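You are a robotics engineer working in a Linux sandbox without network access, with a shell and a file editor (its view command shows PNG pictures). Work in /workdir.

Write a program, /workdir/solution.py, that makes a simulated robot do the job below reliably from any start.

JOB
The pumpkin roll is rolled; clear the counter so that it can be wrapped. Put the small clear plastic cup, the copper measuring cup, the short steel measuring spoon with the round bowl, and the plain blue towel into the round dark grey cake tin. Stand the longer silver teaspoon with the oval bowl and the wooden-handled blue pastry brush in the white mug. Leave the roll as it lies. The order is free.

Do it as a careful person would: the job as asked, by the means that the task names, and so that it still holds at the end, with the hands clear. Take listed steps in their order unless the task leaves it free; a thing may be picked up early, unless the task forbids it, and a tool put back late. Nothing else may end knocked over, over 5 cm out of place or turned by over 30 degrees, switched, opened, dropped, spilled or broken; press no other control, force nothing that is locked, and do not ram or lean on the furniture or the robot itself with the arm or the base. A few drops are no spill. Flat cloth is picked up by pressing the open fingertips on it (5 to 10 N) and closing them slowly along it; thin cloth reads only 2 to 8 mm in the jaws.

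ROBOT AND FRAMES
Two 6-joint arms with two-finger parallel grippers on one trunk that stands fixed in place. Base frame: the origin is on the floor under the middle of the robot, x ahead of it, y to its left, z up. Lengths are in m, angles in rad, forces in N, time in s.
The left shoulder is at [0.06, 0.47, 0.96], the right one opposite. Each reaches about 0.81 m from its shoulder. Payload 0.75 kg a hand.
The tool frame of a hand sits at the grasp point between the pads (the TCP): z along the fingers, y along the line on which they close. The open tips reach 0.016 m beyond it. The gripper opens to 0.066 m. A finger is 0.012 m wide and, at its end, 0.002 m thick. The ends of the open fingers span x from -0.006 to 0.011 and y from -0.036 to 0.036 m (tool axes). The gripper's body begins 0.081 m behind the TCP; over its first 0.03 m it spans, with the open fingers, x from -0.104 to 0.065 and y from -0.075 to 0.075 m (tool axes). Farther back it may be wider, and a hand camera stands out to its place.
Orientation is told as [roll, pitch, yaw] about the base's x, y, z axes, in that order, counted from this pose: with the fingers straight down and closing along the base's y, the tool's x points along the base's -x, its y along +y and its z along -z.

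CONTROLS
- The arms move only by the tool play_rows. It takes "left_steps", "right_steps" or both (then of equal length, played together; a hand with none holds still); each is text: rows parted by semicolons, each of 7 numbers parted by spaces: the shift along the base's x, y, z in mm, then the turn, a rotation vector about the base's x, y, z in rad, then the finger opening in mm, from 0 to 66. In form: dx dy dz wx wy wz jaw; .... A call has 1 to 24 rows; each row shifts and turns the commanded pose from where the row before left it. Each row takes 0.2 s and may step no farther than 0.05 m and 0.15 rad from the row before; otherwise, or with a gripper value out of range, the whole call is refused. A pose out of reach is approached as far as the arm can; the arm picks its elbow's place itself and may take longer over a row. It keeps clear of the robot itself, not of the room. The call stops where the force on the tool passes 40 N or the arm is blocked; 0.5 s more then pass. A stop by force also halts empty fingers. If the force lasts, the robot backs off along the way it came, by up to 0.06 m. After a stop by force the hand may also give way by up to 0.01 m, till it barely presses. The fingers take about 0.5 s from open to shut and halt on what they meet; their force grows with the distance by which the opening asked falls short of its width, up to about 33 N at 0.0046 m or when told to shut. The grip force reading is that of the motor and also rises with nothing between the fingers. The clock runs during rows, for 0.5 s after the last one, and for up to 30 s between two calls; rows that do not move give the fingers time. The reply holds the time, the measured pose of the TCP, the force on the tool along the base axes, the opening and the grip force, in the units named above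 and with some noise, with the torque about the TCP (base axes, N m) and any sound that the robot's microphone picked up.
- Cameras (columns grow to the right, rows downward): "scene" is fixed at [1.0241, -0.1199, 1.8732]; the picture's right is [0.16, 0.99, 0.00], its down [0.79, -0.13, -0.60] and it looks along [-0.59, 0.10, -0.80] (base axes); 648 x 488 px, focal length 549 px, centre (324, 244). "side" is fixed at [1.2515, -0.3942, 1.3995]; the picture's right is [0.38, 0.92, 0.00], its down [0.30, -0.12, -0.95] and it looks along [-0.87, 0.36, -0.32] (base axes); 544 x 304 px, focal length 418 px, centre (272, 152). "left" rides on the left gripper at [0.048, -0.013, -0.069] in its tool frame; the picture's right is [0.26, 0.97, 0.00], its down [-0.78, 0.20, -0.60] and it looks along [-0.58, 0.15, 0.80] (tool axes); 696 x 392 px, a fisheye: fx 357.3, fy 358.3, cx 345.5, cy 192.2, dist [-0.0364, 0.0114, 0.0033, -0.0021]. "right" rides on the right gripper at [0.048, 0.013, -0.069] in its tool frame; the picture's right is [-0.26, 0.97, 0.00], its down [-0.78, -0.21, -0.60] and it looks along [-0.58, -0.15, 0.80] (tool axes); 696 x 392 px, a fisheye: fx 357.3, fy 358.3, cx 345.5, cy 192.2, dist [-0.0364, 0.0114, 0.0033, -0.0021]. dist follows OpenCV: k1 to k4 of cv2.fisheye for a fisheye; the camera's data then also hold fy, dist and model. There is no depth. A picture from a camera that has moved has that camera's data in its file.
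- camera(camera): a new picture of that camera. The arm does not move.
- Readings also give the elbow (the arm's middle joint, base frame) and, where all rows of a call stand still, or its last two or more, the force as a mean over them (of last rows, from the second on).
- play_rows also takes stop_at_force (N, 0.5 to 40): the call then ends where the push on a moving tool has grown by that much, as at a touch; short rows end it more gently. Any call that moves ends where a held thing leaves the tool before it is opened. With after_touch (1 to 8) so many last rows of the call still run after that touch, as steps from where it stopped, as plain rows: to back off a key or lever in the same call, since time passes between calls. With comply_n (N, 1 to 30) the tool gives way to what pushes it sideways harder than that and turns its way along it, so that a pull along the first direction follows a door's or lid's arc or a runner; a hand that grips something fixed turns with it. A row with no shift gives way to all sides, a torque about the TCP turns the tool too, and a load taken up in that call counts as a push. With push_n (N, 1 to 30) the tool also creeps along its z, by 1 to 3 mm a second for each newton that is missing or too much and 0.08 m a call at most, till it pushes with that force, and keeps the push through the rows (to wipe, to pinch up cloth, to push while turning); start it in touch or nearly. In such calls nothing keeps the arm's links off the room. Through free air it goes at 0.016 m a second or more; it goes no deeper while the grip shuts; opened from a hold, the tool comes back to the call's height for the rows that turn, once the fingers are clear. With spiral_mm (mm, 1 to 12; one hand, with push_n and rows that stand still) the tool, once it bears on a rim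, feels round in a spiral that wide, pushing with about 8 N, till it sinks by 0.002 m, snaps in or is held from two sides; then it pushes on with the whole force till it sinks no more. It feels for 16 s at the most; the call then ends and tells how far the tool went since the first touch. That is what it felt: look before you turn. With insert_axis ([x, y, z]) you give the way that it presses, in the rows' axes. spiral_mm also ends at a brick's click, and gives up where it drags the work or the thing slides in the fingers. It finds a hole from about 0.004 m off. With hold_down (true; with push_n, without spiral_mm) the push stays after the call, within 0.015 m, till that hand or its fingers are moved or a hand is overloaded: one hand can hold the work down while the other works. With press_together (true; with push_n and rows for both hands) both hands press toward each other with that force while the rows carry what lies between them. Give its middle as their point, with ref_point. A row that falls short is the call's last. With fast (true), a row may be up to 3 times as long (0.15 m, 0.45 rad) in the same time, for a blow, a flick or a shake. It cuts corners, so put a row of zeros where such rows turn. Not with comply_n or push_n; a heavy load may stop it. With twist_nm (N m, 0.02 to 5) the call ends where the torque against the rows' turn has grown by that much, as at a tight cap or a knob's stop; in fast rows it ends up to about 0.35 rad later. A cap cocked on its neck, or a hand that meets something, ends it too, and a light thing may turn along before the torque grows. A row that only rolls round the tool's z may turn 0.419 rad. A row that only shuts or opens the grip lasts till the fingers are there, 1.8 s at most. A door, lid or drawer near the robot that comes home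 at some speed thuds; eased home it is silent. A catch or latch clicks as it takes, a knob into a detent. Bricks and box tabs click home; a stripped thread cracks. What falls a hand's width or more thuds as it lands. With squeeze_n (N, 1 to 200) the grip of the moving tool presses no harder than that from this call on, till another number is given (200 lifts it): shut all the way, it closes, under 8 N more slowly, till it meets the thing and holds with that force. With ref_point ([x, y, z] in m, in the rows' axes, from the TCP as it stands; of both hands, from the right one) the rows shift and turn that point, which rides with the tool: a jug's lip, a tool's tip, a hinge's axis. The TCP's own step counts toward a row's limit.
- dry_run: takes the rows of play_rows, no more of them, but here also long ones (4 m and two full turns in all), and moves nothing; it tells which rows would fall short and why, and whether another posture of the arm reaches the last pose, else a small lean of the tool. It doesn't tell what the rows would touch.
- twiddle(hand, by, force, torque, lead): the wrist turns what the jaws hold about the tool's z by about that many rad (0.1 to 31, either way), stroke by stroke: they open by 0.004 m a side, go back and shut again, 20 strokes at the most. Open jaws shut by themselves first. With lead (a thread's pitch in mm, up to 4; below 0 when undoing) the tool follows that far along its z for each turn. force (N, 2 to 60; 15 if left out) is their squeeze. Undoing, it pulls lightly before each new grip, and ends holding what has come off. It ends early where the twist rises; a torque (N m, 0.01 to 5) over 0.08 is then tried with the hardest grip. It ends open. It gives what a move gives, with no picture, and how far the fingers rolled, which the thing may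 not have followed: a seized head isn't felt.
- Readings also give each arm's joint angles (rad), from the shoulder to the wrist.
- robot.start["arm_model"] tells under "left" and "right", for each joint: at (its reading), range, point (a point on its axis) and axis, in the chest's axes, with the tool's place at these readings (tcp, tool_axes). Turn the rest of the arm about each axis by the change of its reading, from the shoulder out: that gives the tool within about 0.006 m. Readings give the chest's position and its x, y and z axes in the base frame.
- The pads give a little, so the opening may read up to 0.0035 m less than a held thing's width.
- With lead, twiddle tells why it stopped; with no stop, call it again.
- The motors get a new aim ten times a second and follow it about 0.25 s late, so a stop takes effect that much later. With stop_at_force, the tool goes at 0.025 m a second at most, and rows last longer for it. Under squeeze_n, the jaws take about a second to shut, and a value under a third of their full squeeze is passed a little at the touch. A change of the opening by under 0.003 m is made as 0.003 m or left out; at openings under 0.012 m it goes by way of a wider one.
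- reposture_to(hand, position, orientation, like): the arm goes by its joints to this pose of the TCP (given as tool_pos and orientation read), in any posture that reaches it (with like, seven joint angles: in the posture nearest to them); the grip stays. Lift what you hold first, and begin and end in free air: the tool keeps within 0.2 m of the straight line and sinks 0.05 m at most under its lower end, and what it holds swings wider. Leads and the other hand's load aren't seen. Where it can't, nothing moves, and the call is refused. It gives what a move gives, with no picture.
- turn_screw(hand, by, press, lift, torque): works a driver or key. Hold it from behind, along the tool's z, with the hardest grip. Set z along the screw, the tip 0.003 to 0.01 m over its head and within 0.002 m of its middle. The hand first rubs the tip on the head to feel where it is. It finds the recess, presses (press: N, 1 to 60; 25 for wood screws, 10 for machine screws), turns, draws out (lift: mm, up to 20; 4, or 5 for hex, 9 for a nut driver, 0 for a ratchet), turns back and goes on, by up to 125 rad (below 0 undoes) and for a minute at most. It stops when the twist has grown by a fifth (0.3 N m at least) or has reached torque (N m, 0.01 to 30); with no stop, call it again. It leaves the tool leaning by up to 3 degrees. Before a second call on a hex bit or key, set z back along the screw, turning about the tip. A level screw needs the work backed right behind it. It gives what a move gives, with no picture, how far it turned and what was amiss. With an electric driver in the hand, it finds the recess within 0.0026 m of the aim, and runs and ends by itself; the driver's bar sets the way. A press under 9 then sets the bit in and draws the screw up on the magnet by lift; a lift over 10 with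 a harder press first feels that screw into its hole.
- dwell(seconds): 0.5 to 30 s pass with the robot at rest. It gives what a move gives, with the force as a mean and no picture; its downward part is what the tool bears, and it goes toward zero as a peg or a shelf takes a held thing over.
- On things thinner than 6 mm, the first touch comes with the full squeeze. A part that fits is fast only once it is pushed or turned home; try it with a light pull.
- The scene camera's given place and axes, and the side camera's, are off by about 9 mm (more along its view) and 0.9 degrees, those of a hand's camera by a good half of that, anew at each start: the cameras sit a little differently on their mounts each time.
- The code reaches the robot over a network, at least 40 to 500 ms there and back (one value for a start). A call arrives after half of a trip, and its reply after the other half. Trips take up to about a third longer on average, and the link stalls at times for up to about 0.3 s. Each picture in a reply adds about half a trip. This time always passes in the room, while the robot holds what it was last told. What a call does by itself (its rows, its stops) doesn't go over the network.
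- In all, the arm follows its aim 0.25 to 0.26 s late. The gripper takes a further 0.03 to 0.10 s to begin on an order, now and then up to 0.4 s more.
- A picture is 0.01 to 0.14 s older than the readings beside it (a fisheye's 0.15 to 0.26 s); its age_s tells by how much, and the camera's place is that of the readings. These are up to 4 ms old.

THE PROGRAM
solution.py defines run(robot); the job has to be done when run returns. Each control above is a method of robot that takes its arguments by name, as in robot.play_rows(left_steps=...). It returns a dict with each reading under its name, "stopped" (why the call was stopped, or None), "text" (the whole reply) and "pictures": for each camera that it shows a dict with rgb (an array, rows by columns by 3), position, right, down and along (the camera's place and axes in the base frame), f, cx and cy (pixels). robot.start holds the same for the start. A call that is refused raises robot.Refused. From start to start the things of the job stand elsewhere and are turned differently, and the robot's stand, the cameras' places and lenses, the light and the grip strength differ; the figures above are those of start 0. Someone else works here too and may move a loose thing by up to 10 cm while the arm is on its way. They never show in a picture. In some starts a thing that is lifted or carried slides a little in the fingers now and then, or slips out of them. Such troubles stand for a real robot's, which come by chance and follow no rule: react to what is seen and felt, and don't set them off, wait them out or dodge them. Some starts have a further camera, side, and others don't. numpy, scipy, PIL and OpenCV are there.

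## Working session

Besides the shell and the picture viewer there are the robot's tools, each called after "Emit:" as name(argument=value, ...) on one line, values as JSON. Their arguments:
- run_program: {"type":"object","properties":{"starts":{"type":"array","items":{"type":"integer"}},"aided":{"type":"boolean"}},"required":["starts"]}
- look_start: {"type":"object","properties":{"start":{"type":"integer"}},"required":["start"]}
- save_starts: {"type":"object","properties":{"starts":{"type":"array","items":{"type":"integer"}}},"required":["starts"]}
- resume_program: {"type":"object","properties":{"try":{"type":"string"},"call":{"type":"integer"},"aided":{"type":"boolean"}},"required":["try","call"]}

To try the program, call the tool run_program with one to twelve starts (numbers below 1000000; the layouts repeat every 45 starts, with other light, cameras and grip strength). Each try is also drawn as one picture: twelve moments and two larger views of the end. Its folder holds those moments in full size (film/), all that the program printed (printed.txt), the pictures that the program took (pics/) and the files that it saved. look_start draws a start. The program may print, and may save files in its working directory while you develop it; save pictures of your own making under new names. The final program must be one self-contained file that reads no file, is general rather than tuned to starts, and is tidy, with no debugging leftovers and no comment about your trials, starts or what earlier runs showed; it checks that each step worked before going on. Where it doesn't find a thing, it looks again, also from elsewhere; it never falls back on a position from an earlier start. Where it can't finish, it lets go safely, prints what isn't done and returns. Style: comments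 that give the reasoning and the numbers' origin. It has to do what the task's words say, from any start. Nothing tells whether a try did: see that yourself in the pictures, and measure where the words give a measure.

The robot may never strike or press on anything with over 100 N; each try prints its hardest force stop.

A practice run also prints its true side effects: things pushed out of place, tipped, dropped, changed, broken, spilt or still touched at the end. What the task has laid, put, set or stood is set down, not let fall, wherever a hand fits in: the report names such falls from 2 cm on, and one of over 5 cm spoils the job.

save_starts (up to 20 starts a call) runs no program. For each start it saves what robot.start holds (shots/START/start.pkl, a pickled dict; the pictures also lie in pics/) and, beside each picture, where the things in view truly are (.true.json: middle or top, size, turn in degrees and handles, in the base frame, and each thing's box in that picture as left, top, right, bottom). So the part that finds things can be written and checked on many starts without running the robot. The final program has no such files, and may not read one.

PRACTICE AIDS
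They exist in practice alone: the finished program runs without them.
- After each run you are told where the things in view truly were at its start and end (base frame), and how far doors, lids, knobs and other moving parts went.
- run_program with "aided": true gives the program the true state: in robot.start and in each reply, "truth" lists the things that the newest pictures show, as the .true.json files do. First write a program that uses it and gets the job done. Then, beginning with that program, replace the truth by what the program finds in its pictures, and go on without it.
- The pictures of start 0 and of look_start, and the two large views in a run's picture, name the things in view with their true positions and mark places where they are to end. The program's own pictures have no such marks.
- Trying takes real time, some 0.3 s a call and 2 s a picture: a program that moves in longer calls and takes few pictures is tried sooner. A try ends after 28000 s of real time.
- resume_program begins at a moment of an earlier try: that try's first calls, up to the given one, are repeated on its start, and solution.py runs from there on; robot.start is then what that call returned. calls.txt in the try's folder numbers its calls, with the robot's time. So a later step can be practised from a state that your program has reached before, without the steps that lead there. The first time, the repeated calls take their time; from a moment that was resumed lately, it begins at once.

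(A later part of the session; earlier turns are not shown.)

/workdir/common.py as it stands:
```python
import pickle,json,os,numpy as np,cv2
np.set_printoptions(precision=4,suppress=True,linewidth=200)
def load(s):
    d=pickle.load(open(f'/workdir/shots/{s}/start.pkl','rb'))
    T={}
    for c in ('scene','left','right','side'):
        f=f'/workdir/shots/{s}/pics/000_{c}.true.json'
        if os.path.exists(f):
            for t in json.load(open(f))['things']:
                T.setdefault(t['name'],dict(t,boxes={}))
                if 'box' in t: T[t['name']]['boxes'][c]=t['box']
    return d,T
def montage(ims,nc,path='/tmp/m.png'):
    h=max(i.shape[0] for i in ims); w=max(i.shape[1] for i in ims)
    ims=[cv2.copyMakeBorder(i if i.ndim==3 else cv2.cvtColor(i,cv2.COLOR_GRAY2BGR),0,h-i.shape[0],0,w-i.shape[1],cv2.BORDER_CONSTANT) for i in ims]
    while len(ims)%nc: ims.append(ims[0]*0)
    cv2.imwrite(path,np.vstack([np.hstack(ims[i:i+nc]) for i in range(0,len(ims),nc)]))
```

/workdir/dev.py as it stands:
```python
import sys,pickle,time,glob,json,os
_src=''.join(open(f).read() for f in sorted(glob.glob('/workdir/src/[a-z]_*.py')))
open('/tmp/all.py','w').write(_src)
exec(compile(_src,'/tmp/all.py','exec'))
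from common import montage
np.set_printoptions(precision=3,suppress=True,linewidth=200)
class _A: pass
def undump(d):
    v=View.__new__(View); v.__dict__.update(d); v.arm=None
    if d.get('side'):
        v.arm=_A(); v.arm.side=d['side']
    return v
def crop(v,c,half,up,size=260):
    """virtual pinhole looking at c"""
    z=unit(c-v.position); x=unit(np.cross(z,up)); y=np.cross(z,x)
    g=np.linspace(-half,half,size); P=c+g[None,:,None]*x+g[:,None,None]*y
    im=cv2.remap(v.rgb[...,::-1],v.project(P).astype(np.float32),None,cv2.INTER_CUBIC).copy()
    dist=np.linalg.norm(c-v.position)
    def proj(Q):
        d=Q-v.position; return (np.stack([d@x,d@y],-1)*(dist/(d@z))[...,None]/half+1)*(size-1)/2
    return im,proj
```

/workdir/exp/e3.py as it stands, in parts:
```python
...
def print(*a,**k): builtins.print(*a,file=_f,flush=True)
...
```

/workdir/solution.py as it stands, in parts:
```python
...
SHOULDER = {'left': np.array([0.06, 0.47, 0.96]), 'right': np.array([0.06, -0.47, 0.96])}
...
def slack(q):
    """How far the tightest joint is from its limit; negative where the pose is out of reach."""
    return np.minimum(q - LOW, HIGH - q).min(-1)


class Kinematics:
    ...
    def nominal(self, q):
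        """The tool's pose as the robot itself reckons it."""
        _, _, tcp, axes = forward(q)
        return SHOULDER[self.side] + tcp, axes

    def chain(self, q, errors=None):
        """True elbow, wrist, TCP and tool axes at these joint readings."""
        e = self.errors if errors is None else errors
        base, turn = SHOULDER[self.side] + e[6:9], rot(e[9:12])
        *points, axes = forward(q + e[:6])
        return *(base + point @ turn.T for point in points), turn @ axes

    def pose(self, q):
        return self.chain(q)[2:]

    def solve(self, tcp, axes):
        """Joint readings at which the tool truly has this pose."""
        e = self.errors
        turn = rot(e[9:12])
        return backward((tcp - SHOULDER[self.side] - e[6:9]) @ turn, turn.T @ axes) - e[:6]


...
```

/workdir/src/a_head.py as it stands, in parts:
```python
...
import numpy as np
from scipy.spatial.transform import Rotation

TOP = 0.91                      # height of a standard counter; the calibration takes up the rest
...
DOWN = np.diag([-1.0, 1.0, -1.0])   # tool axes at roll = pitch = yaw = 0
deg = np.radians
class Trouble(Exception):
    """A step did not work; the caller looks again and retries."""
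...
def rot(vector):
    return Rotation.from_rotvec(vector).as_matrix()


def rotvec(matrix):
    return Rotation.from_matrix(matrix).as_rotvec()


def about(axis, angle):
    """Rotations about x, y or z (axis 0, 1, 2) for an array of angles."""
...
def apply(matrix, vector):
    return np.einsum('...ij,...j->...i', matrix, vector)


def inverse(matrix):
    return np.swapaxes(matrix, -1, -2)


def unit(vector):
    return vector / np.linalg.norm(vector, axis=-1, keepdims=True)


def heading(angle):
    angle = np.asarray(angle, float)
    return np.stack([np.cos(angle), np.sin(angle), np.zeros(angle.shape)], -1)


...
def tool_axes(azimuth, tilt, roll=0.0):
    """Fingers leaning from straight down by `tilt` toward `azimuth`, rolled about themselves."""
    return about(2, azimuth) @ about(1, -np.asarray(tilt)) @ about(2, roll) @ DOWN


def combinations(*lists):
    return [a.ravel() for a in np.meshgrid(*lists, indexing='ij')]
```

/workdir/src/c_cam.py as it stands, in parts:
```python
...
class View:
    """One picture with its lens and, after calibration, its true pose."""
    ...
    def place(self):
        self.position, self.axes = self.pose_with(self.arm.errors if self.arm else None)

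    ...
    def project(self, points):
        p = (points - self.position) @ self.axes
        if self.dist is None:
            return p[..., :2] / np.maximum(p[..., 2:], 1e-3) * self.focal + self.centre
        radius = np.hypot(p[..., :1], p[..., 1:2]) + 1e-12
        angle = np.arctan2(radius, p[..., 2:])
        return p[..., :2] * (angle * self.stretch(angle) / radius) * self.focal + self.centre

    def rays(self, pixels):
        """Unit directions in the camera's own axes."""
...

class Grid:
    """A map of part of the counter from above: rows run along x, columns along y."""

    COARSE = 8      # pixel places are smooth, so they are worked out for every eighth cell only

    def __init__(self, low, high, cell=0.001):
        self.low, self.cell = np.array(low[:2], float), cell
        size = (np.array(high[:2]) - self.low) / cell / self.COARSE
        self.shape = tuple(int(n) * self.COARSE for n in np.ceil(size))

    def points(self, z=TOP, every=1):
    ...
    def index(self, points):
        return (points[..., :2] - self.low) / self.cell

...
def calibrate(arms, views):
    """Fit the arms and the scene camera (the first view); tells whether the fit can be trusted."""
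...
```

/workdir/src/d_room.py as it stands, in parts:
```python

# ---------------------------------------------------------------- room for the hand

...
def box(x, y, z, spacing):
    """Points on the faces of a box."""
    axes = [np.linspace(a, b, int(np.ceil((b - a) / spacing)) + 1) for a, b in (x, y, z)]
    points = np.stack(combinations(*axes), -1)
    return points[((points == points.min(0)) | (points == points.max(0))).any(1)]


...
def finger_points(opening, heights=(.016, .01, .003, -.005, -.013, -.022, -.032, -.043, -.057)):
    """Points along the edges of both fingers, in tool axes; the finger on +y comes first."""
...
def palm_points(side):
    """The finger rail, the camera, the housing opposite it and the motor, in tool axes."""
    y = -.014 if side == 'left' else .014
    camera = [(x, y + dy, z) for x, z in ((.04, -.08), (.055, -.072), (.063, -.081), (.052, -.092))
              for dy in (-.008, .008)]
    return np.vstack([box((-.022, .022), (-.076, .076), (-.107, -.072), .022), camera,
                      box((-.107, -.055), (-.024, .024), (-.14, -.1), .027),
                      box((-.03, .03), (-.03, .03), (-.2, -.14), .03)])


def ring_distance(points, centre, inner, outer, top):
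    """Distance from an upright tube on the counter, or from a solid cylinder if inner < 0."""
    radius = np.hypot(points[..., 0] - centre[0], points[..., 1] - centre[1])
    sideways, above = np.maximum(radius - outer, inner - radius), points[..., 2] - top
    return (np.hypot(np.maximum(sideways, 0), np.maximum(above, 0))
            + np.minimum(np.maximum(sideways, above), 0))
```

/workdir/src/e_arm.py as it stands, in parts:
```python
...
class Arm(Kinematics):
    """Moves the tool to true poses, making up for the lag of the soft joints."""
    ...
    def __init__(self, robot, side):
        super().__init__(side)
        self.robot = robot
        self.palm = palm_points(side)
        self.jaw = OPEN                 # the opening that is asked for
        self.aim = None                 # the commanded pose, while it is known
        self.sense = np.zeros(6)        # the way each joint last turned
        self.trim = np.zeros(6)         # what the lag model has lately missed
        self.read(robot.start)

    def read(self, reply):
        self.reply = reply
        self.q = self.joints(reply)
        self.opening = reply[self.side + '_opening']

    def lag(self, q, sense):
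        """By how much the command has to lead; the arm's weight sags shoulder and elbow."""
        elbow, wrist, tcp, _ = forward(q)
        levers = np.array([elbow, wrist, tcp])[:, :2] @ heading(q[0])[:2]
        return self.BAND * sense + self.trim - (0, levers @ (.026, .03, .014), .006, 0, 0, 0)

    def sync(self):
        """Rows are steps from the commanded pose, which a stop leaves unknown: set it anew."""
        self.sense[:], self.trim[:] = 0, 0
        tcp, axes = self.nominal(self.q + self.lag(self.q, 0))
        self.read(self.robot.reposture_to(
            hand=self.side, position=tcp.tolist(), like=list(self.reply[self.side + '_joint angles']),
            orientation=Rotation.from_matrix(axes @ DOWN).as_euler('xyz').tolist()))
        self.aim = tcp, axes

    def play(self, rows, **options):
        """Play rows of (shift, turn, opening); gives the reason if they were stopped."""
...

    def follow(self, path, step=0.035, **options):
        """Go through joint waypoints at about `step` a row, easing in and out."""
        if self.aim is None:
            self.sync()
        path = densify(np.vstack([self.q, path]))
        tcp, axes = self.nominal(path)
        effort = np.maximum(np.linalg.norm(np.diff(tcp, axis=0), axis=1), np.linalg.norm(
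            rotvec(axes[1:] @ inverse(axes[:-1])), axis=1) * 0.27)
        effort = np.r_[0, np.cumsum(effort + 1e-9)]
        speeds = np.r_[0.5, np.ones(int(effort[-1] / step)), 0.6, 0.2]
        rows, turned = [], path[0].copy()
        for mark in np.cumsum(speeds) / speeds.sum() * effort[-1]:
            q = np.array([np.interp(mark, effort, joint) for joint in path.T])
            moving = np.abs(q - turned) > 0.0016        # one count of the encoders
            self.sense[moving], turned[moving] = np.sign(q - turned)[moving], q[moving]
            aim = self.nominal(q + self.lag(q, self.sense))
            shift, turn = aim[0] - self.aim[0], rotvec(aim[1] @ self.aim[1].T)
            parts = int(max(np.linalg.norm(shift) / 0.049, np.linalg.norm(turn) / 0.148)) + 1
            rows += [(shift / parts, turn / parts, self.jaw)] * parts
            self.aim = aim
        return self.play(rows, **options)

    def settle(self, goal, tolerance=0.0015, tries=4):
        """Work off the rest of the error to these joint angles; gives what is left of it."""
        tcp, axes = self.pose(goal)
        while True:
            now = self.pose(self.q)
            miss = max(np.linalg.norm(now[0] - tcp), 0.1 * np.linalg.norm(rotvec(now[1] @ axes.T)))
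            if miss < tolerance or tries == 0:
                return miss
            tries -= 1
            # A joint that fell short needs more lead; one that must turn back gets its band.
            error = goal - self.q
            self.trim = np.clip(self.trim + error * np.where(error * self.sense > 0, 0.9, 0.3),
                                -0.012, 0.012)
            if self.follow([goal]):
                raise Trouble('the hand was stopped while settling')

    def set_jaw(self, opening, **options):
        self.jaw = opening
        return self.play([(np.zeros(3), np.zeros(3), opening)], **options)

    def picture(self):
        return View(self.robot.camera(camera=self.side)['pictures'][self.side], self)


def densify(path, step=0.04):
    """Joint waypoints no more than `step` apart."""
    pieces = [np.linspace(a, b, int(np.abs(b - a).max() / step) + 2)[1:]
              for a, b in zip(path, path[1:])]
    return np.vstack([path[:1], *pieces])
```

View /tmp/m.png

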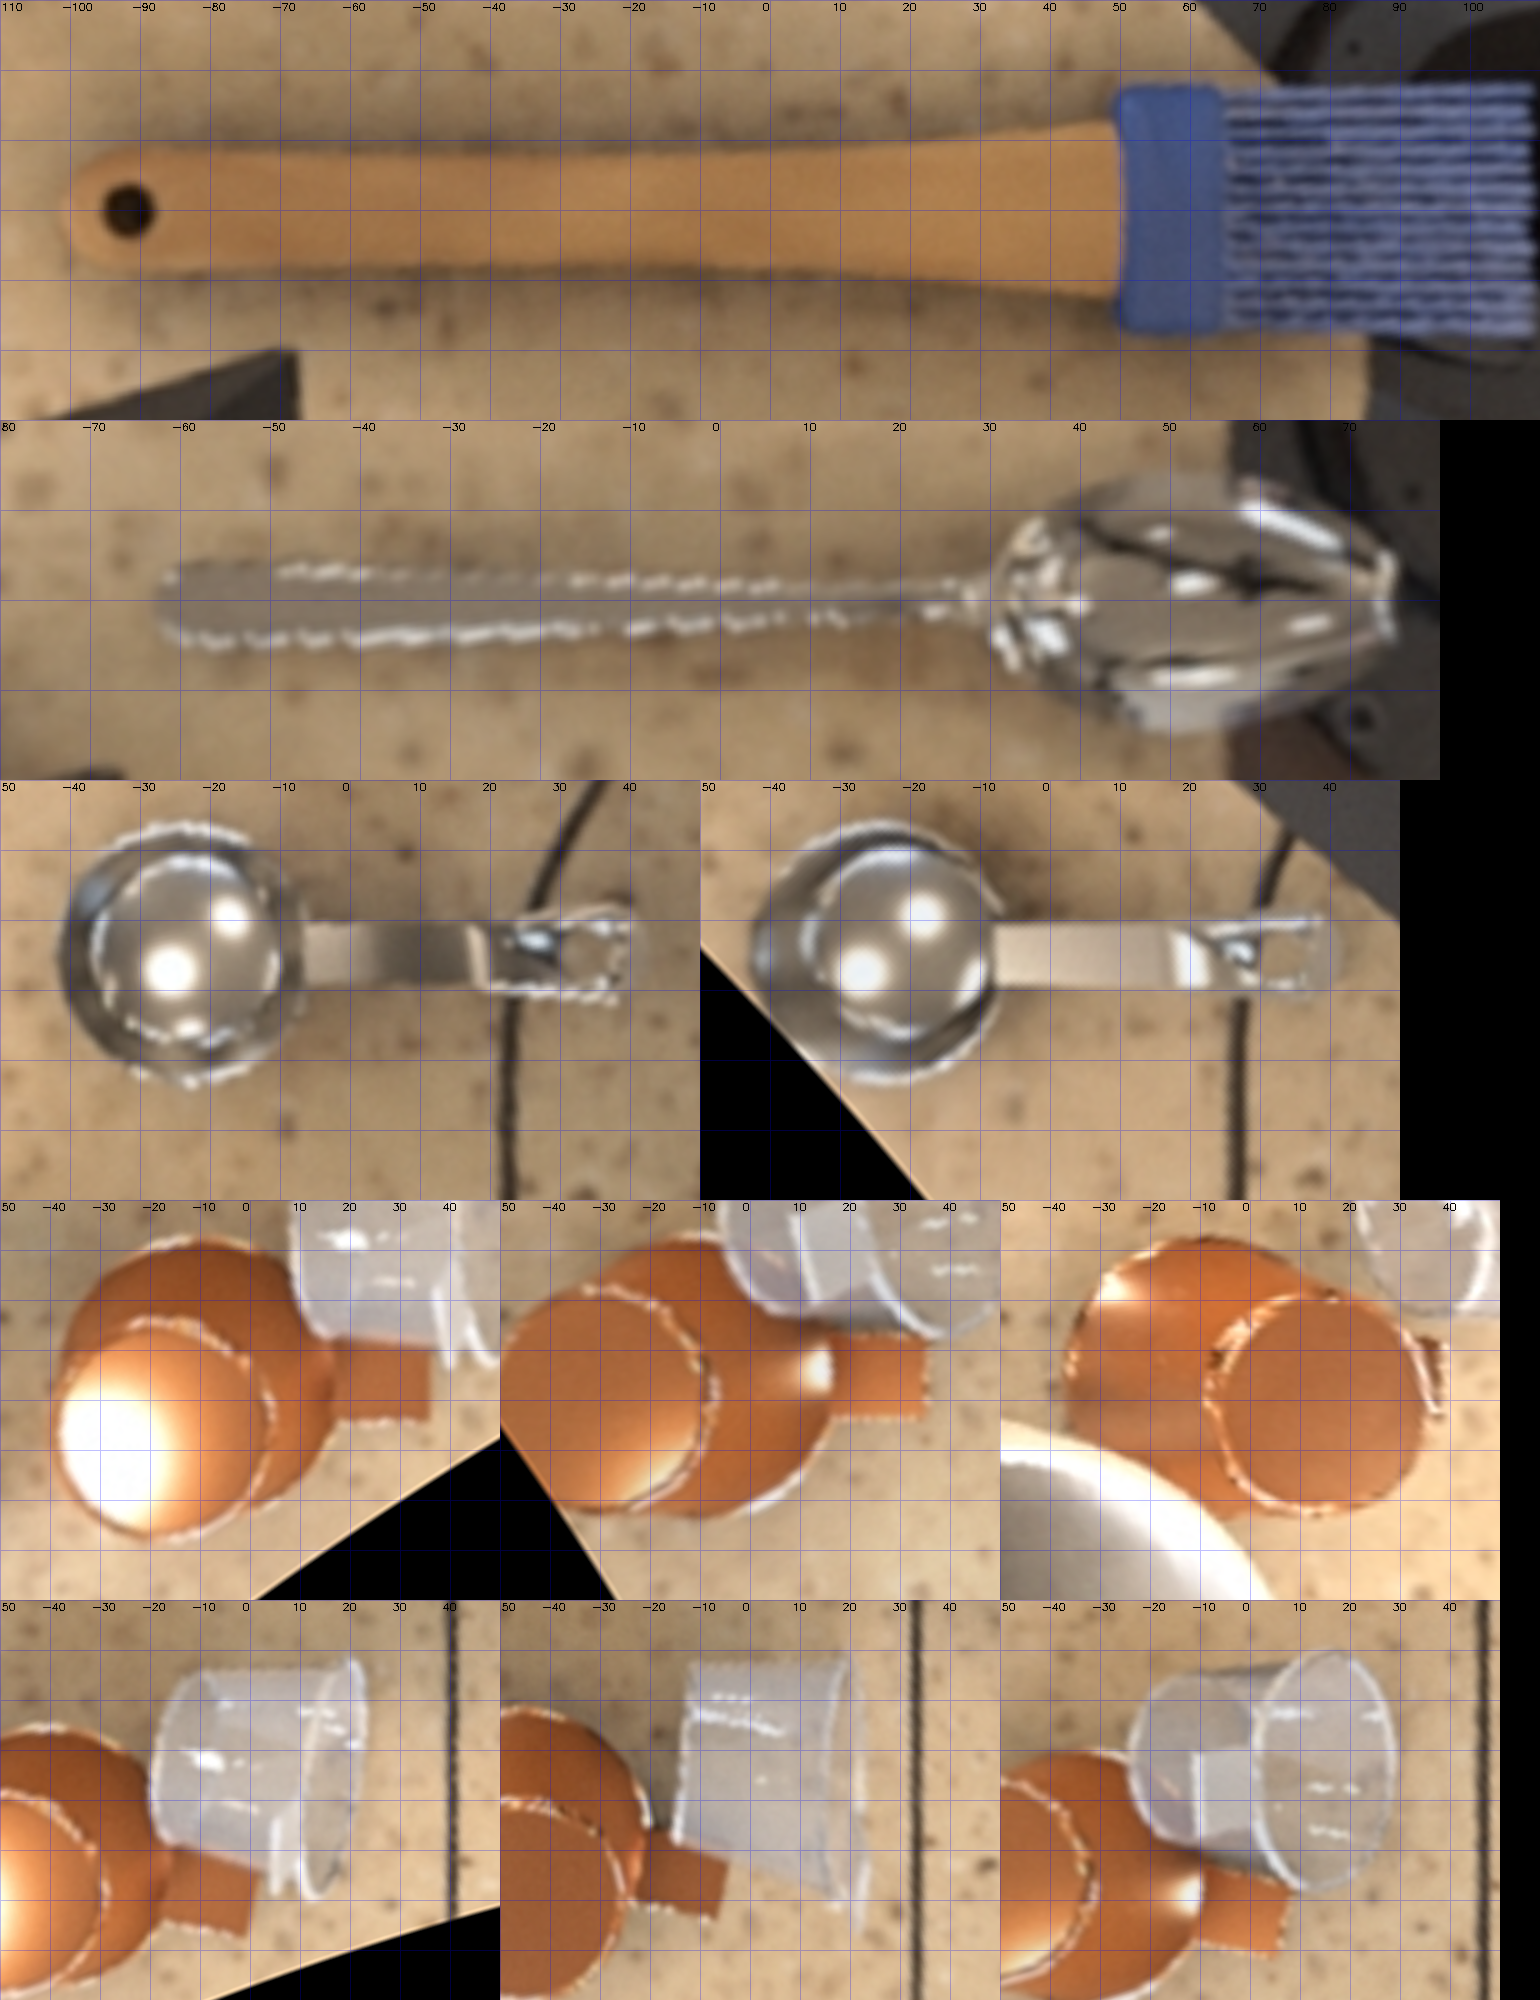

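```bash
cd /workdir && python - <<'E'
s=open('src/d_room.py').read()
s=s[:s.index("def ring_distance")]
s=s.replace("room for the hand","the hand's shape")
s=s.replace("box((-.022, .022), (-.076, .076), (-.107, -.072), .022)","box((-.022, .022), (-.076, .076), (-.107, -.072), .018)")
open('src/d_hand.py','w').write(s)
import os; os.remove('src/d_room.py')
s=open('src/a_head.py').read()
s=s.replace("from scipy.spatial.transform","from scipy.spatial import cKDTree\nfrom scipy.spatial.transform")
open('src/a_head.py','w').write(s)
s=open('src/e_arm.py').read()
a=s.index("    def settle"); b=s.index("    def set_jaw")
s=s[:a]+s[b:]
s=s.replace("""        self.trim = np.zeros(6)         # what the lag model has lately missed
        self.read(robot.start)
""","""        self.trim = np.zeros((3, 6))    # by sense: what the lag model has lately missed
        self.read(robot.start)
        self.lens = View(robot.start['pictures'][side], self)
""")
s=s.replace("""        return self.BAND * sense + self.trim - (0, levers @ (.026, .03, .014), .006, 0, 0, 0)
""","""        sag = 0, levers @ (.026, .03, .014), .006, 0, 0, 0
        return self.BAND * sense + self.trim[sense, range(6)] - sag
""")
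s=s.replace("self.sense = np.zeros(6)        #","self.sense = np.zeros(6, int)   #")
s=s.replace("""        self.sense[:], self.trim[:] = 0, 0
        tcp, axes = self.nominal(self.q + self.lag(self.q, 0))""","""        self.sense[:] = 0
        tcp, axes = self.nominal(self.q + self.lag(self.q, self.sense))""")
a=s.index("    def follow"); b=s.index("    def set_jaw")
s=s[:a]+'''    def follow(self, path, step=0.035, guard=None, learn=True):
        """Go through joint waypoints at about `step` a row, easing in and out.

        With `guard` the move stops where the force changes by so many newtons. Turning a joint
        round changes the force reading by more than that, so such a move keeps each joint's lead
        and has to go on in the direction of the move before it.
        """
        if self.aim is None:
            self.sync()
        path = densify(np.vstack([self.goal if guard else self.q, path]))
        tcp, axes = self.nominal(path)
        effort = np.maximum(np.linalg.norm(np.diff(tcp, axis=0), axis=1), np.linalg.norm(
            rotvec(axes[1:] @ inverse(axes[:-1])), axis=1) * 0.27)     # 0.13 rad count as 35 mm
        effort = np.r_[0, np.cumsum(effort + 1e-9)]
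        speeds = np.r_[0.5, np.ones(int(effort[-1] / step)), 0.6, 0.2]
        rows, turned, run = [], path[0].copy(), np.zeros(6)
        for mark in np.cumsum(speeds) / speeds.sum() * effort[-1]:
            q = np.array([np.interp(mark, effort, joint) for joint in path.T])
            moving = np.abs(q - turned) > 0.0016        # one count of the encoders
            sense = np.where(moving, np.sign(q - turned), self.sense).astype(int)
            run = np.where(sense == self.sense, run, 0) + moving * np.abs(q - turned)
            turned[moving] = q[moving]
            if not guard:
                self.sense = sense
            aim = self.nominal(q + self.lag(q, self.sense))
            shift, turn = aim[0] - self.aim[0], rotvec(aim[1] @ self.aim[1].T)
            parts = int(max(np.linalg.norm(shift) / 0.049, np.linalg.norm(turn) / 0.148)) + 1
            rows += [(shift / parts, turn / parts, self.jaw)] * parts
            self.aim = aim
        self.goal = path[-1]
        stopped = self.play(rows, **({'stop_at_force': guard} if guard else {}))
        if learn and not guard and not stopped:
            # Joints that were well under way show their true lag.
            missed = np.clip(self.goal - self.q, -0.01, 0.01) * (run > 0.012)
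            self.trim[self.sense, range(6)] += 0.6 * missed
            self.trim = np.clip(self.trim, -0.015, 0.015)
        return stopped

    def line(self, start, tcp, axes=None):
        """Joint waypoints on the straight line from the pose at `start` to this one."""
        here, turned = self.pose(start)
        turn = np.zeros(3) if axes is None else rotvec(axes @ turned.T)
        count = int(max(np.linalg.norm(tcp - here) / 0.01, np.linalg.norm(turn) / 0.05)) + 1
        shares = np.arange(1, count + 1)[:, None] / count
        return self.solve(here + shares * (tcp - here), rot(shares * turn) @ turned)

'''+s[b:]
s=s.replace("""        self.aim = tcp, axes

    def play""","""        self.aim, self.goal = (tcp, axes), self.q

    def play""")
s=s.replace("""        self.read(robot.start)
        self.lens""","""        self.read(robot.start)
        self.goal = self.q              # where the last move was meant to end
        self.lens""")
s=s.replace("""    def picture(self):
""","""    def picture(self):
        self.read(self.robot.dwell(seconds=0.8))        # the exposure takes a moment to adapt
""")
open('src/e_arm.py','w').write(s)
s=open('src/c_cam.py').read()
s=s.replace("""

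class Grid:""","""
    def cover(self, parts):
        \"\"\"The mask of the pixels that these convex clusters of points cover.\"\"\"
        mask = np.zeros(self.rgb.shape[:2], np.uint8)
        for part in parts:
            fill_hull(mask, self.project(part))
        return mask

    def unblocked(self):
        \"\"\"The mask of the pixels that show the room, not the hand's own fingers.\"\"\"
        mask = np.zeros(self.rgb.shape[:2], np.uint8)
        if self.arm:
            tcp, axes = self.arm.pose(self.q)
            fingers = tcp + finger_points(self.opening, np.linspace(.016, -.072, 23)) @ axes.T
            mask = self.cover(finger[i:i + 2].reshape(-1, 3) for i in range(22)
                              for finger in fingers.reshape(2, 23, 6, 3))
            # The lens leaves the corners black.
            mask |= cv2.circle(np.ones_like(mask), tuple(self.centre.astype(int)), 365, 0, -1)
        return cv2.erode(1 - mask, np.ones((11, 11)), borderValue=0)


def fill_hull(image, pixels, value=1):
    corners = np.round(np.clip(pixels, -4000, 4000) * 16).astype(np.int32)
    cv2.fillConvexPoly(image, cv2.convexHull(corners), value, cv2.LINE_8, 4)


class Grid:""")
open('src/c_cam.py','w').write(s)
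E
cat > src/f_things.py <<'E'

# ---------------------------------------------------------------- the things of the job

def circle(z, radius, x=0.0, across=None, count=24):
    """A level circle, or an ellipse if `across` gives its half width."""
    return heading(np.arange(count) * 2 * np.pi / count) * (radius, across or radius, 0) + (x, 0, z)


def section(x, width, low, high):
    return np.array([(x, y, z) for y in (-width / 2, width / 2) for z in (low, high)])


class Kind:
    """The shape of a thing in its own axes, which start under the middle of its bowl or head,
    with x along its handle. Each part is (colour, outline, outline, ...), lofted between these."""

    def __init__(self, name, *parts, rests=((0, 0, 0),)):
        self.name = name
        self.rests = [rot(np.array(turn, float)) for turn in rests]     # the ways it may lie
        self.parts = [(colour, [np.vstack(pair) for pair in zip(outlines, outlines[1:])])
                      for colour, *outlines in parts]
        cloud = []
        for _, *outlines in parts:
            for a, b in zip(outlines, outlines[1:]):
                for outline in np.linspace(a, b, int(np.abs(b - a).max() / 0.005) + 2):
                    after = np.roll(outline, 1, 0)
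                    steps = int(np.linalg.norm(after - outline, axis=1).max() / 0.006) + 1
                    cloud += list(np.linspace(outline, after, steps, endpoint=False))
        self.cloud = np.vstack(cloud)       # points on its surface, 6 mm apart at most


def cup_rests(slope):
    """Upside down, upright, or on its side with the tab up."""
    return (np.pi, 0, 0), (0, 0, 0), (0, slope - np.pi / 2, 0)


# All sizes were measured in calibrated pictures.
TIN_FLOOR, TIN_RIM, TIN_INSIDE = TOP + 0.004, TOP + 0.075, 0.097
MUG_FLOOR, MUG_RIM, MUG_INSIDE = TOP + 0.010, TOP + 0.095, 0.035
TIN = Kind('cake tin', ('dark', circle(0, .099), circle(.075, .103)))
MUG = Kind('mug', ('white', circle(0, .038), circle(.095, .039)),
           ('white', section(.04, .012, .018, .085), section(.06, .012, .02, .083),
            section(.077, .012, .04, .068)))
CLEAR_CUP = Kind('clear cup', ('grey', circle(0, .017), circle(.033, .023)),
                 (None, section(.023, .014, .032, .033), section(.038, .014, .032, .033)),
                 rests=cup_rests(0.18))
COPPER_CUP = Kind('copper cup', ('copper', circle(0, .019), circle(.03, .028)),
                  ('copper', section(.028, .016, .029, .03), section(.046, .016, .029, .03)),
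                  rests=cup_rests(0.29))
MEASURING_SPOON = Kind('measuring spoon', ('steel', circle(0, .012), circle(.014, .018)),
                       ('steel', section(.018, .009, .011, .013), section(.066, .011, .009, .012)))
TEASPOON = Kind('teaspoon', ('steel', circle(.002, .014, 0, .009), circle(.009, .023, 0, .0145)),
                ('steel', section(.023, .005, .009, .011), section(.05, .006, .009, .011),
                 section(.117, .01, .001, .003)))
BRUSH = Kind('pastry brush',
             ('blue', section(-.027, .036, 0, .011), section(.027, .036, 0, .011)),
             ('wood', section(.027, .025, .001, .009), section(.08, .017, .001, .009),
              section(.179, .017, .001, .009)))


class Thing:
    """A thing of known shape at a pose."""

    def __init__(self, kind, position, axes):
        self.kind, self.position, self.axes = kind, position, axes

    @classmethod
    def lying(cls, kind, spot, yaw, rest=0, level=TOP):
        """With the middle of its first part over `spot`."""
        axes = about(2, yaw) @ kind.rests[rest]
        middle = axes @ kind.parts[0][1][0].mean(0)
        thing = cls(kind, np.r_[spot[:2] - middle[:2], level - (kind.cloud @ axes[2]).min()], axes)
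        thing.yaw, thing.rest = yaw, rest
        return thing

    def world(self, points):
        return self.position + points @ self.axes.T

    @property
    def middle(self):
        return self.world(self.kind.parts[0][1][0].mean(0))

    @property
    def cloud(self):
        return self.world(self.kind.cloud)

    @property
    def hulls(self):
        return [self.world(hull) for _, hulls in self.kind.parts for hull in hulls]

E
cat > src/h_route.py <<'E'

# ---------------------------------------------------------------- keeping clear

class Room:
    """What the hand has to keep clear of: the counter and a cloud of points on everything else."""

    FAR = 0.05

    def __init__(self, clouds=(), floor=TOP):
        self.floor = floor
        points = np.vstack([*clouds, [(0, 0, 0)]])
        self.tree, self.ceiling = cKDTree(points), points[:, 2].max() + self.FAR

    def distance(self, points):
        """From the nearest thing, up to FAR; the counter is not counted."""
        distance = np.full(points.shape[:-1], self.FAR)
        low = points[..., 2] < self.ceiling
        distance[low] = np.minimum(self.tree.query(points[low], distance_upper_bound=self.FAR)[0],
                                   self.FAR)
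        return distance

    def gap(self, points):
        """The least distance of each set of points from the things and the counter."""
        return np.minimum(self.distance(points), points[..., 2] - self.floor).min(-1)

    def body_gap(self, arm, q):
        """The same for the forearm (35 mm thick about its axis) and the hand but its fingers."""
        elbow, wrist, tcp, axes = arm.chain(q)
        forearm = np.linspace(elbow, wrist, 8, axis=-2)
        return np.minimum(self.gap(forearm) - 0.035 * (self.gap(forearm) < self.FAR),
                          self.gap(carried(arm.palm, tcp, axes)))

    def whole_gap(self, arm, q, load=()):
        ends = np.vstack([finger_points(arm.opening), *load])
        return np.minimum(self.body_gap(arm, q), self.gap(carried(ends, *arm.pose(q))))


def carried(points, tcp, axes):
    """Points given in tool axes, for each of the tool's poses."""
    return tcp[..., None, :] + points @ inverse(axes)


def route(arm, goal, room, load=()):
    """Joint waypoints to `goal` that keep 30 mm clear, or as much as the two ends allow."""
    shoulder_up = np.array([0, -1.0, 0, 0, 0, 0])       # lifts the hand about 0.6 m a rad
    lifts = sorted(zip(*combinations(*[(0, .07, .14, .22, .32, .45)] * 2)), key=sum)
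    for first, last in lifts:
        path = np.array([arm.q, arm.q + first * shoulder_up, goal + last * shoulder_up, goal])
        dense = densify(path, 0.03)
        gap = room.whole_gap(arm, dense, load)
        gone = np.r_[0, np.cumsum(np.linalg.norm(np.diff(arm.pose(dense)[0], axis=0), axis=1))]
        needed = np.minimum(gap[0] + 0.2 * gone, gap[-1] + 0.2 * gone[-1] - 0.2 * gone)
        if (gap >= np.minimum(needed - 0.004, 0.03)).all():
            return path[1:]
    raise Trouble('no free way for the arm')


def visibility(view, clear, points):
    pixels = np.round(view.project(points)).astype(int)
    return clear[np.clip(pixels[..., 1], 0, len(clear) - 1),
                 np.clip(pixels[..., 0], 0, clear.shape[1] - 1)]


def best_view(arm, spots, earlier, room, distance, roll=None, screens=()):
    """Joint angles from which the hand's camera adds the most to the `earlier` views of `spots`.

    `screens` are tall things that must not stand in the way; `roll` asks for a wrist angle.
    """
    random, count = np.random.default_rng(len(earlier)), 5000
    lens = arm.lens
    lens.opening = arm.opening
    lens.place()
    lens_tcp, lens_axes = arm.pose(lens.q)
    # The picture is free of the fingers from its top edge down to about row 120.
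    eye, ray = lens.mount[0], lens.mount[1] @ lens.rays(np.array([lens.centre[0], 95]))
    target = spots[random.integers(len(spots), size=count)]
    outward = np.arctan2(*(target - SHOULDER[arm.side]).T[1::-1])
    axes = tool_axes(outward + random.uniform(-1.6, 1.6, count), random.uniform(-.3, 1.1, count),
                     random.uniform(-np.pi, np.pi, count))
    tcp = target - apply(axes, eye + ray * distance * random.uniform(1, 1.5, (count, 1)))
    q = arm.solve(tcp, axes)
    usable = (slack(q) > 0.05) & ((axes @ ray)[:, 2] < -0.55)
    if roll is not None:
        usable &= np.abs(q[:, 5] - roll) < 0.6
    tcp, axes, q = (a[usable][:400] for a in (tcp, axes, q))
    sight = spots - (tcp + axes @ eye)[:, None]
    length, sight = np.linalg.norm(sight, axis=-1), unit(sight)
    worth = (visibility(lens, lens.unblocked(), lens_tcp + (spots - tcp[:, None]) @ axes @ lens_axes.T)
             * np.maximum(-sight[..., 2], 0) * np.minimum(1, distance / length))
    for thing in screens:
        size = thing.kind.cloud.max(0)
        for height in size[2] / 2, size[2]:
            passing = spots + sight * ((TOP + height - spots[:, 2]) / sight[..., 2])[..., None]
            worth *= np.linalg.norm((passing - thing.middle)[..., :2], axis=-1) > size[1]
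    for view in earlier:
        # A second look is worth little from the same side and more from another.
        before = unit(spots - view.position)
        near = np.linalg.norm(spots - view.position, axis=-1) < 1.7 * distance
        apart = 1 - np.exp(-((sight - before) ** 2).sum(-1) / 0.2)
        worth *= np.where(near & (visibility(view, view.unblocked(), spots) > 0),
                          0.25 + 0.45 * apart, 1)
    worth = worth.mean(1) / (1 + 0.05 * np.abs(q - arm.q).max(1))
    for i in np.argsort(-worth):
        if worth[i] > 0 and room.whole_gap(arm, q[i]) > 0.03:
            return q[i]
    raise Trouble('no place to look from')

E
cat > exp/e7.py <<'E'
import pickle
np.set_printoptions(precision=1,suppress=True,linewidth=200)
def dump(v): return dict(rgb=v.rgb,focal=v.focal,centre=v.centre,dist=v.dist,position=v.position,axes=v.axes,side=v.arm and v.arm.side,q=getattr(v,'q',None),opening=getattr(v,'opening',None),tool=v.arm and v.arm.pose(v.q),errors=v.arm and v.arm.errors)
def patch(x,y,n=.03): return np.stack(combinations(np.arange(*x,n),np.arange(*y,n),[TOP]),-1)
def run(robot):
    out=open('out.txt','w'); P=lambda *a: print(*a,file=out,flush=True)
    T={t['name']:t for t in robot.start['truth']}
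    L,R=arms=[Arm(robot,'left'),Arm(robot,'right')]; V=[]
    home={a:a.solve(np.array([.30,.42 if a is L else -.40,1.17]),DOWN) for a in arms}
    room=Room(floor=TOP+.1)
    for a in arms: a.follow(route(a,home[a],room))
    r=robot.camera(camera='scene'); S=View(r['pictures']['scene']); T.update({t['name']:t for t in r['truth']})
    for a,spots in (L,patch((.36,.73),(-.1,.6))),(R,patch((.42,.75),(-.3,.15))):
        for roll in (0,1.3,2.5,.6,-1.3,-2.5,-.6):
            a.follow(route(a,best_view(a,spots,[v for v in V if v.arm is a],room,.24,roll),room)); V.append(a.picture())
        a.follow(route(a,home[a],room))
    P('cal',calibrate(arms,[S]+V),L.errors*1000,R.errors*1000)
    r=robot.camera(camera='scene'); S2=View(r['pictures']['scene']); S2.nudge=S.nudge; S2.place(); T2=dict(T); T2.update({t['name']:t for t in r['truth']})
    D=dict(scene=dump(S),scene2=dump(S2),survey=[dump(v) for v in V],close=[],truth=T,truth2=T2)
    for name in ('plain tea towel','small clear cup','steel measuring spoon','teaspoon','pastry brush','mug'):
        a=R if name in('mug','pastry brush') else L; seen=[]
        if name=='pastry brush': L.follow(route(L,home[L],room))
        t=T2[name]; c=np.array(t['centre']); h=t.get('size',[.16,.16])
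        spots=c+np.stack(combinations(np.linspace(-.6,.6,7)*h[0],np.linspace(-.6,.6,3)*h[1],[0]),-1)@about(2,deg(t.get('yaw',0))).T
        for k in range(2):
            a.follow(route(a,best_view(a,spots,seen,room,.19),room)); P(name,(a.pose(a.q)[0]-a.pose(a.goal)[0])*1000)
            a.read(robot.dwell(seconds=.8)); r=robot.camera(camera=a.side); seen.append(View(r['pictures'][a.side],a))
            T2=dict(T2); T2.update({t['name']:t for t in r['truth']})
            D['close'].append(dict(dump(seen[-1]),name=name,truth=T2))
    pickle.dump(D,open('data.pkl','wb'))
E
cat src/[a-z]_*.py exp/e7.py > solution.py; python -c "import solution"
```

```text
(no output)
```

Emit:
run_program(starts=[3,4], aided=true)

```text
start 3: the program ran to its end; ended at 160 s after 90 calls; force stops 0; side effects: none; picture: runs/011_start3/film.png
truly, at the start (base frame, m): small clear cup middle [0.545, 0.117, 0.936], turned 132.0 degrees; cake tin middle [0.455, 0.3, 0.947], turned 90.0 degrees; copper measuring cup middle [0.568, 0.079, 0.925], turned 78.0 degrees; steel measuring spoon middle [0.45, 0.134, 0.917], turned 90.0 degrees; plain tea towel middle [0.469, 0.51, 0.912], its own corners [[0.571, 0.429, 0.91], [0.572, 0.435, 0.912], [0.564, 0.433, 0.914], [0.562, 0.431, 0.916]], 26% lying open; teaspoon middle [0.359, 0.113, 0.917], turned -112.0 degrees; mug middle [0.572, -0.135, 0.957], turned -143.0 degrees; pastry brush middle [0.38, 0.01, 0.916], turned 180.0 degrees; dial middle [0.51, -0.31, 0.958], turned to 0.0 degrees (shut 0.0, open 355.0); stand mixer speed dial middle [0.575, -0.667, 1.198], turned to 0.0 degrees (shut 0.0, open 120.0); kitchen timer middle [0.51, -0.31, 0.927], turned 100.0 degrees; kitchen scale middle [0.59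, -0.46, 0.919], turned 90.0 degrees; left sink cover middle [0.57, 0.307, 0.903], turned 90.0 degrees; stand mixer head middle [0.649, -0.74, 1.196], turned to -0.0 degrees (shut 0.0, open 50.0); kitchen scale tare button middle [0.676, -0.405, 0.929], slid to -0.0 (shut 0.0, open 0.002)
truly, at the end (base frame, m): small clear cup middle [0.545, 0.117, 0.936], turned 132.0 degrees; cake tin middle [0.455, 0.3, 0.947], turned 90.0 degrees; copper measuring cup middle [0.568, 0.079, 0.925], turned 78.0 degrees; steel measuring spoon middle [0.45, 0.134, 0.917], turned 90.0 degrees; plain tea towel middle [0.469, 0.51, 0.912], its own corners [[0.571, 0.429, 0.91], [0.572, 0.435, 0.912], [0.564, 0.433, 0.914], [0.562, 0.431, 0.916]], 26% lying open; teaspoon middle [0.359, 0.113, 0.917], turned -112.0 degrees; mug middle [0.572, -0.135, 0.957], turned -143.0 degrees; pastry brush middle [0.38, 0.01, 0.916], turned 180.0 degrees; pill vial cap middle [0.7, -0.25, 0.984], turned 90.0 degrees; red pill vial middle [0.7, -0.25, 0.949], turned 90.0 degrees; dial middle [0.51, -0.31, 0.958], turned to 0.0 degrees (shut 0.0, open 355.0); kitchen timer middle [0.51, -0.31, 0.927], turned 100.0 degrees; water bottle cap middle [0.8, -0.25, 1.105], turned 90.0 degrees; water bottle middle [0.8, -0.25, 1.009], turned 90.0 degrees; kitchen scale tare button middle [0.676, -0.405, 0.929], slid to -0.0 (shut 0.0, open 0.002); kitchen scale middle [0.59, -0.46, 0.919], turned 90.0 degrees
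truly, parts that move: dial turns from 0 (shut) to 355 (open) degrees: 0 at the start, 0 to 0 on the way, 0 at the end; stand mixer speed dial turns from 0 (shut) to 120 (open) degrees: 0 at the start, 0 to 0 on the way, 0 at the end; stand mixer head turns from 0 (shut) to 50 (open) degrees: -0 at the start, -0 to -0 on the way, -0 at the end; kitchen scale tare button slides from 0 (shut) to 2 (open) mm: -0 at the start, -0 to -0 on the way, -0 at the end

start 4: the program ran to its end; ended at 155 s after 88 calls; force stops 0; side effects: none; picture: runs/011_start4/film.png
truly, at the start (base frame, m): small clear cup middle [0.545, 0.167, 0.936], turned 132.0 degrees; cake tin middle [0.455, 0.35, 0.947], turned 90.0 degrees; copper measuring cup middle [0.568, 0.129, 0.925], turned 78.0 degrees; steel measuring spoon middle [0.45, 0.184, 0.917], turned 90.0 degrees; plain tea towel middle [0.469, 0.56, 0.912], its own corners [[0.571, 0.479, 0.91], [0.572, 0.485, 0.912], [0.564, 0.483, 0.914], [0.562, 0.481, 0.916]], 26% lying open; teaspoon middle [0.35, 0.13, 0.917], turned -180.0 degrees; mug middle [0.578, -0.095, 0.957], turned -95.0 degrees; pastry brush middle [0.435, 0.028, 0.916], turned -15.0 degrees; stand mixer speed dial middle [0.575, -0.617, 1.198], turned to 0.0 degrees (shut 0.0, open 120.0); dial middle [0.51, -0.26, 0.958], turned to 0.0 degrees (shut 0.0, open 355.0); kitchen timer middle [0.51, -0.26, 0.927], turned 100.0 degrees; kitchen scale middle [0.59, -0.41, 0.919], turned 90.0 degrees; stand mixer head middle [0.649, -0.69, 1.196], turned to -0.0 degrees (shut 0.0, open 50.0); stand mixer middle [0.66, -0.69, 1.022], turned 90.0 degrees; left sink cover middle [0.57, 0.357, 0.903], turned 90.0 degrees
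truly, at the end (base frame, m): small clear cup middle [0.545, 0.167, 0.936], turned 132.0 degrees; cake tin middle [0.455, 0.35, 0.947], turned 90.0 degrees; copper measuring cup middle [0.568, 0.129, 0.925], turned 78.0 degrees; steel measuring spoon middle [0.45, 0.184, 0.917], turned 90.0 degrees; plain tea towel middle [0.469, 0.56, 0.912], its own corners [[0.571, 0.479, 0.91], [0.572, 0.485, 0.912], [0.564, 0.483, 0.914], [0.562, 0.481, 0.916]], 26% lying open; teaspoon middle [0.35, 0.13, 0.917], turned -180.0 degrees; mug middle [0.578, -0.095, 0.957], turned -95.0 degrees; pastry brush middle [0.435, 0.028, 0.916], turned -15.0 degrees; dial middle [0.51, -0.26, 0.958], turned to 0.0 degrees (shut 0.0, open 355.0); pill vial cap middle [0.7, -0.2, 0.984], turned 90.0 degrees; kitchen timer middle [0.51, -0.26, 0.927], turned 100.0 degrees; red pill vial middle [0.7, -0.2, 0.949], turned 90.0 degrees; water bottle cap middle [0.8, -0.2, 1.105], turned 90.0 degrees; water bottle middle [0.8, -0.2, 1.009], turned 90.0 degrees; kitchen scale tare button middle [0.676, -0.355, 0.929], slid to -0.0 (shut 0.0, open 0.002); left sink cover middle [0.57, 0.357, 0.903], turned 90.0 degrees
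truly, parts that move: stand mixer speed dial turns from 0 (shut) to 120 (open) degrees: 0 at the start, 0 to 0 on the way, 0 at the end; dial turns from 0 (shut) to 355 (open) degrees: 0 at the start, 0 to 0 on the way, 0 at the end; stand mixer head turns from 0 (shut) to 50 (open) degrees: -0 at the start, -0 to -0 on the way, -0 at the end; kitchen scale tare button slides from 0 (shut) to 2 (open) mm: -0 at the start, -0 to -0 on the way, -0 at the end
```

```bash
cd /workdir && cat runs/011_start*/out.txt; python - <<'E'
from dev import *
D=pickle.load(open('runs/011_start3/data.pkl','rb'))
montage([cv2.resize(d['rgb'][...,::-1],None,fx=.42,fy=.42,interpolation=cv2.INTER_AREA) for d in D['survey']+D['close']],6)
print(np.array([d['tool'][0] for d in D['survey']]).T)
E
```

```text
cal True [  1.7  -7.5   2.6  -1.5 -20.7  18.    0.1   0.3   0.6   0.8   6.3   0.6   0.1  -0.6  -6.5   7.8   7.9   0.6] [ -4.7   0.2   4.   24.2 -24.7  14.6   0.1  -0.1   0.2   2.1  -0.6  -1.6  -2.5   4.7  -0.4  -3.   -3.9  -0.2]
plain tea towel [-0.7 -0.2 -0.2]
plain tea towel [-1.7 -0.5  1.8]
small clear cup [ 0.6  0.2 -3.6]
small clear cup [-1.3 -0.4  3.1]
steel measuring spoon [ 0.  -0.4  0.2]
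steel measuring spoon [-0.2  0.1 -0.6]
teaspoon [-0.5 -0.2  0. ]
teaspoon [-0.6 -0.9 -0.2]
pastry brush [-1.5  1.5  0.5]
pastry brush [ 1.8 -1.   3.5]
mug [-0.9 -0.3 -2.5]
mug [-1.  -0.6 -3.2]
cal True [-1.1  2.5 -1.2 -7.3 -4.7 -4.2 -0.2 -0.3 -0.3  0.9 -2.5 -0.4  1.9  4.4 -5.1 -9.7  1.7 -0.7] [  4.6  -5.9   1.8 -28.   11.8 -38.7  -0.1   0.5  -0.1   0.    5.1   1.6  -3.9  -3.3  -2.1   0.3  -5.   -1. ]
plain tea towel [-0.8  1.8 -3.1]
plain tea towel [ 1.8 -0.1  3. ]
small clear cup [-1.6  0.5 -2.8]
small clear cup [-3.4 -0.1  5.4]
steel measuring spoon [ 2.3 -0.9 -2. ]
steel measuring spoon [0.2 1.4 4.3]
teaspoon [-1.1  1.4 -0.9]
teaspoon [ 1.3 -1.7  1.4]
pastry brush [-0.  -1.9  0.7]
pastry brush [0.1 2.3 0. ]
mug [ 0.5  0.2 -1.1]
mug [-1.4 -0.2  0.3]
[[ 0.394  0.454  0.527  0.355  0.52   0.64   0.392  0.428  0.552  0.647  0.433  0.472  0.54   0.364]
 [ 0.231  0.39   0.14   0.499  0.536  0.465  0.066 -0.096 -0.169 -0.259 -0.262 -0.308 -0.041 -0.079]
 [ 1.125  1.155  1.111  1.168  1.073  1.093  1.094  1.074  1.097  1.113  1.104  1.075  1.119  1.075]]
```

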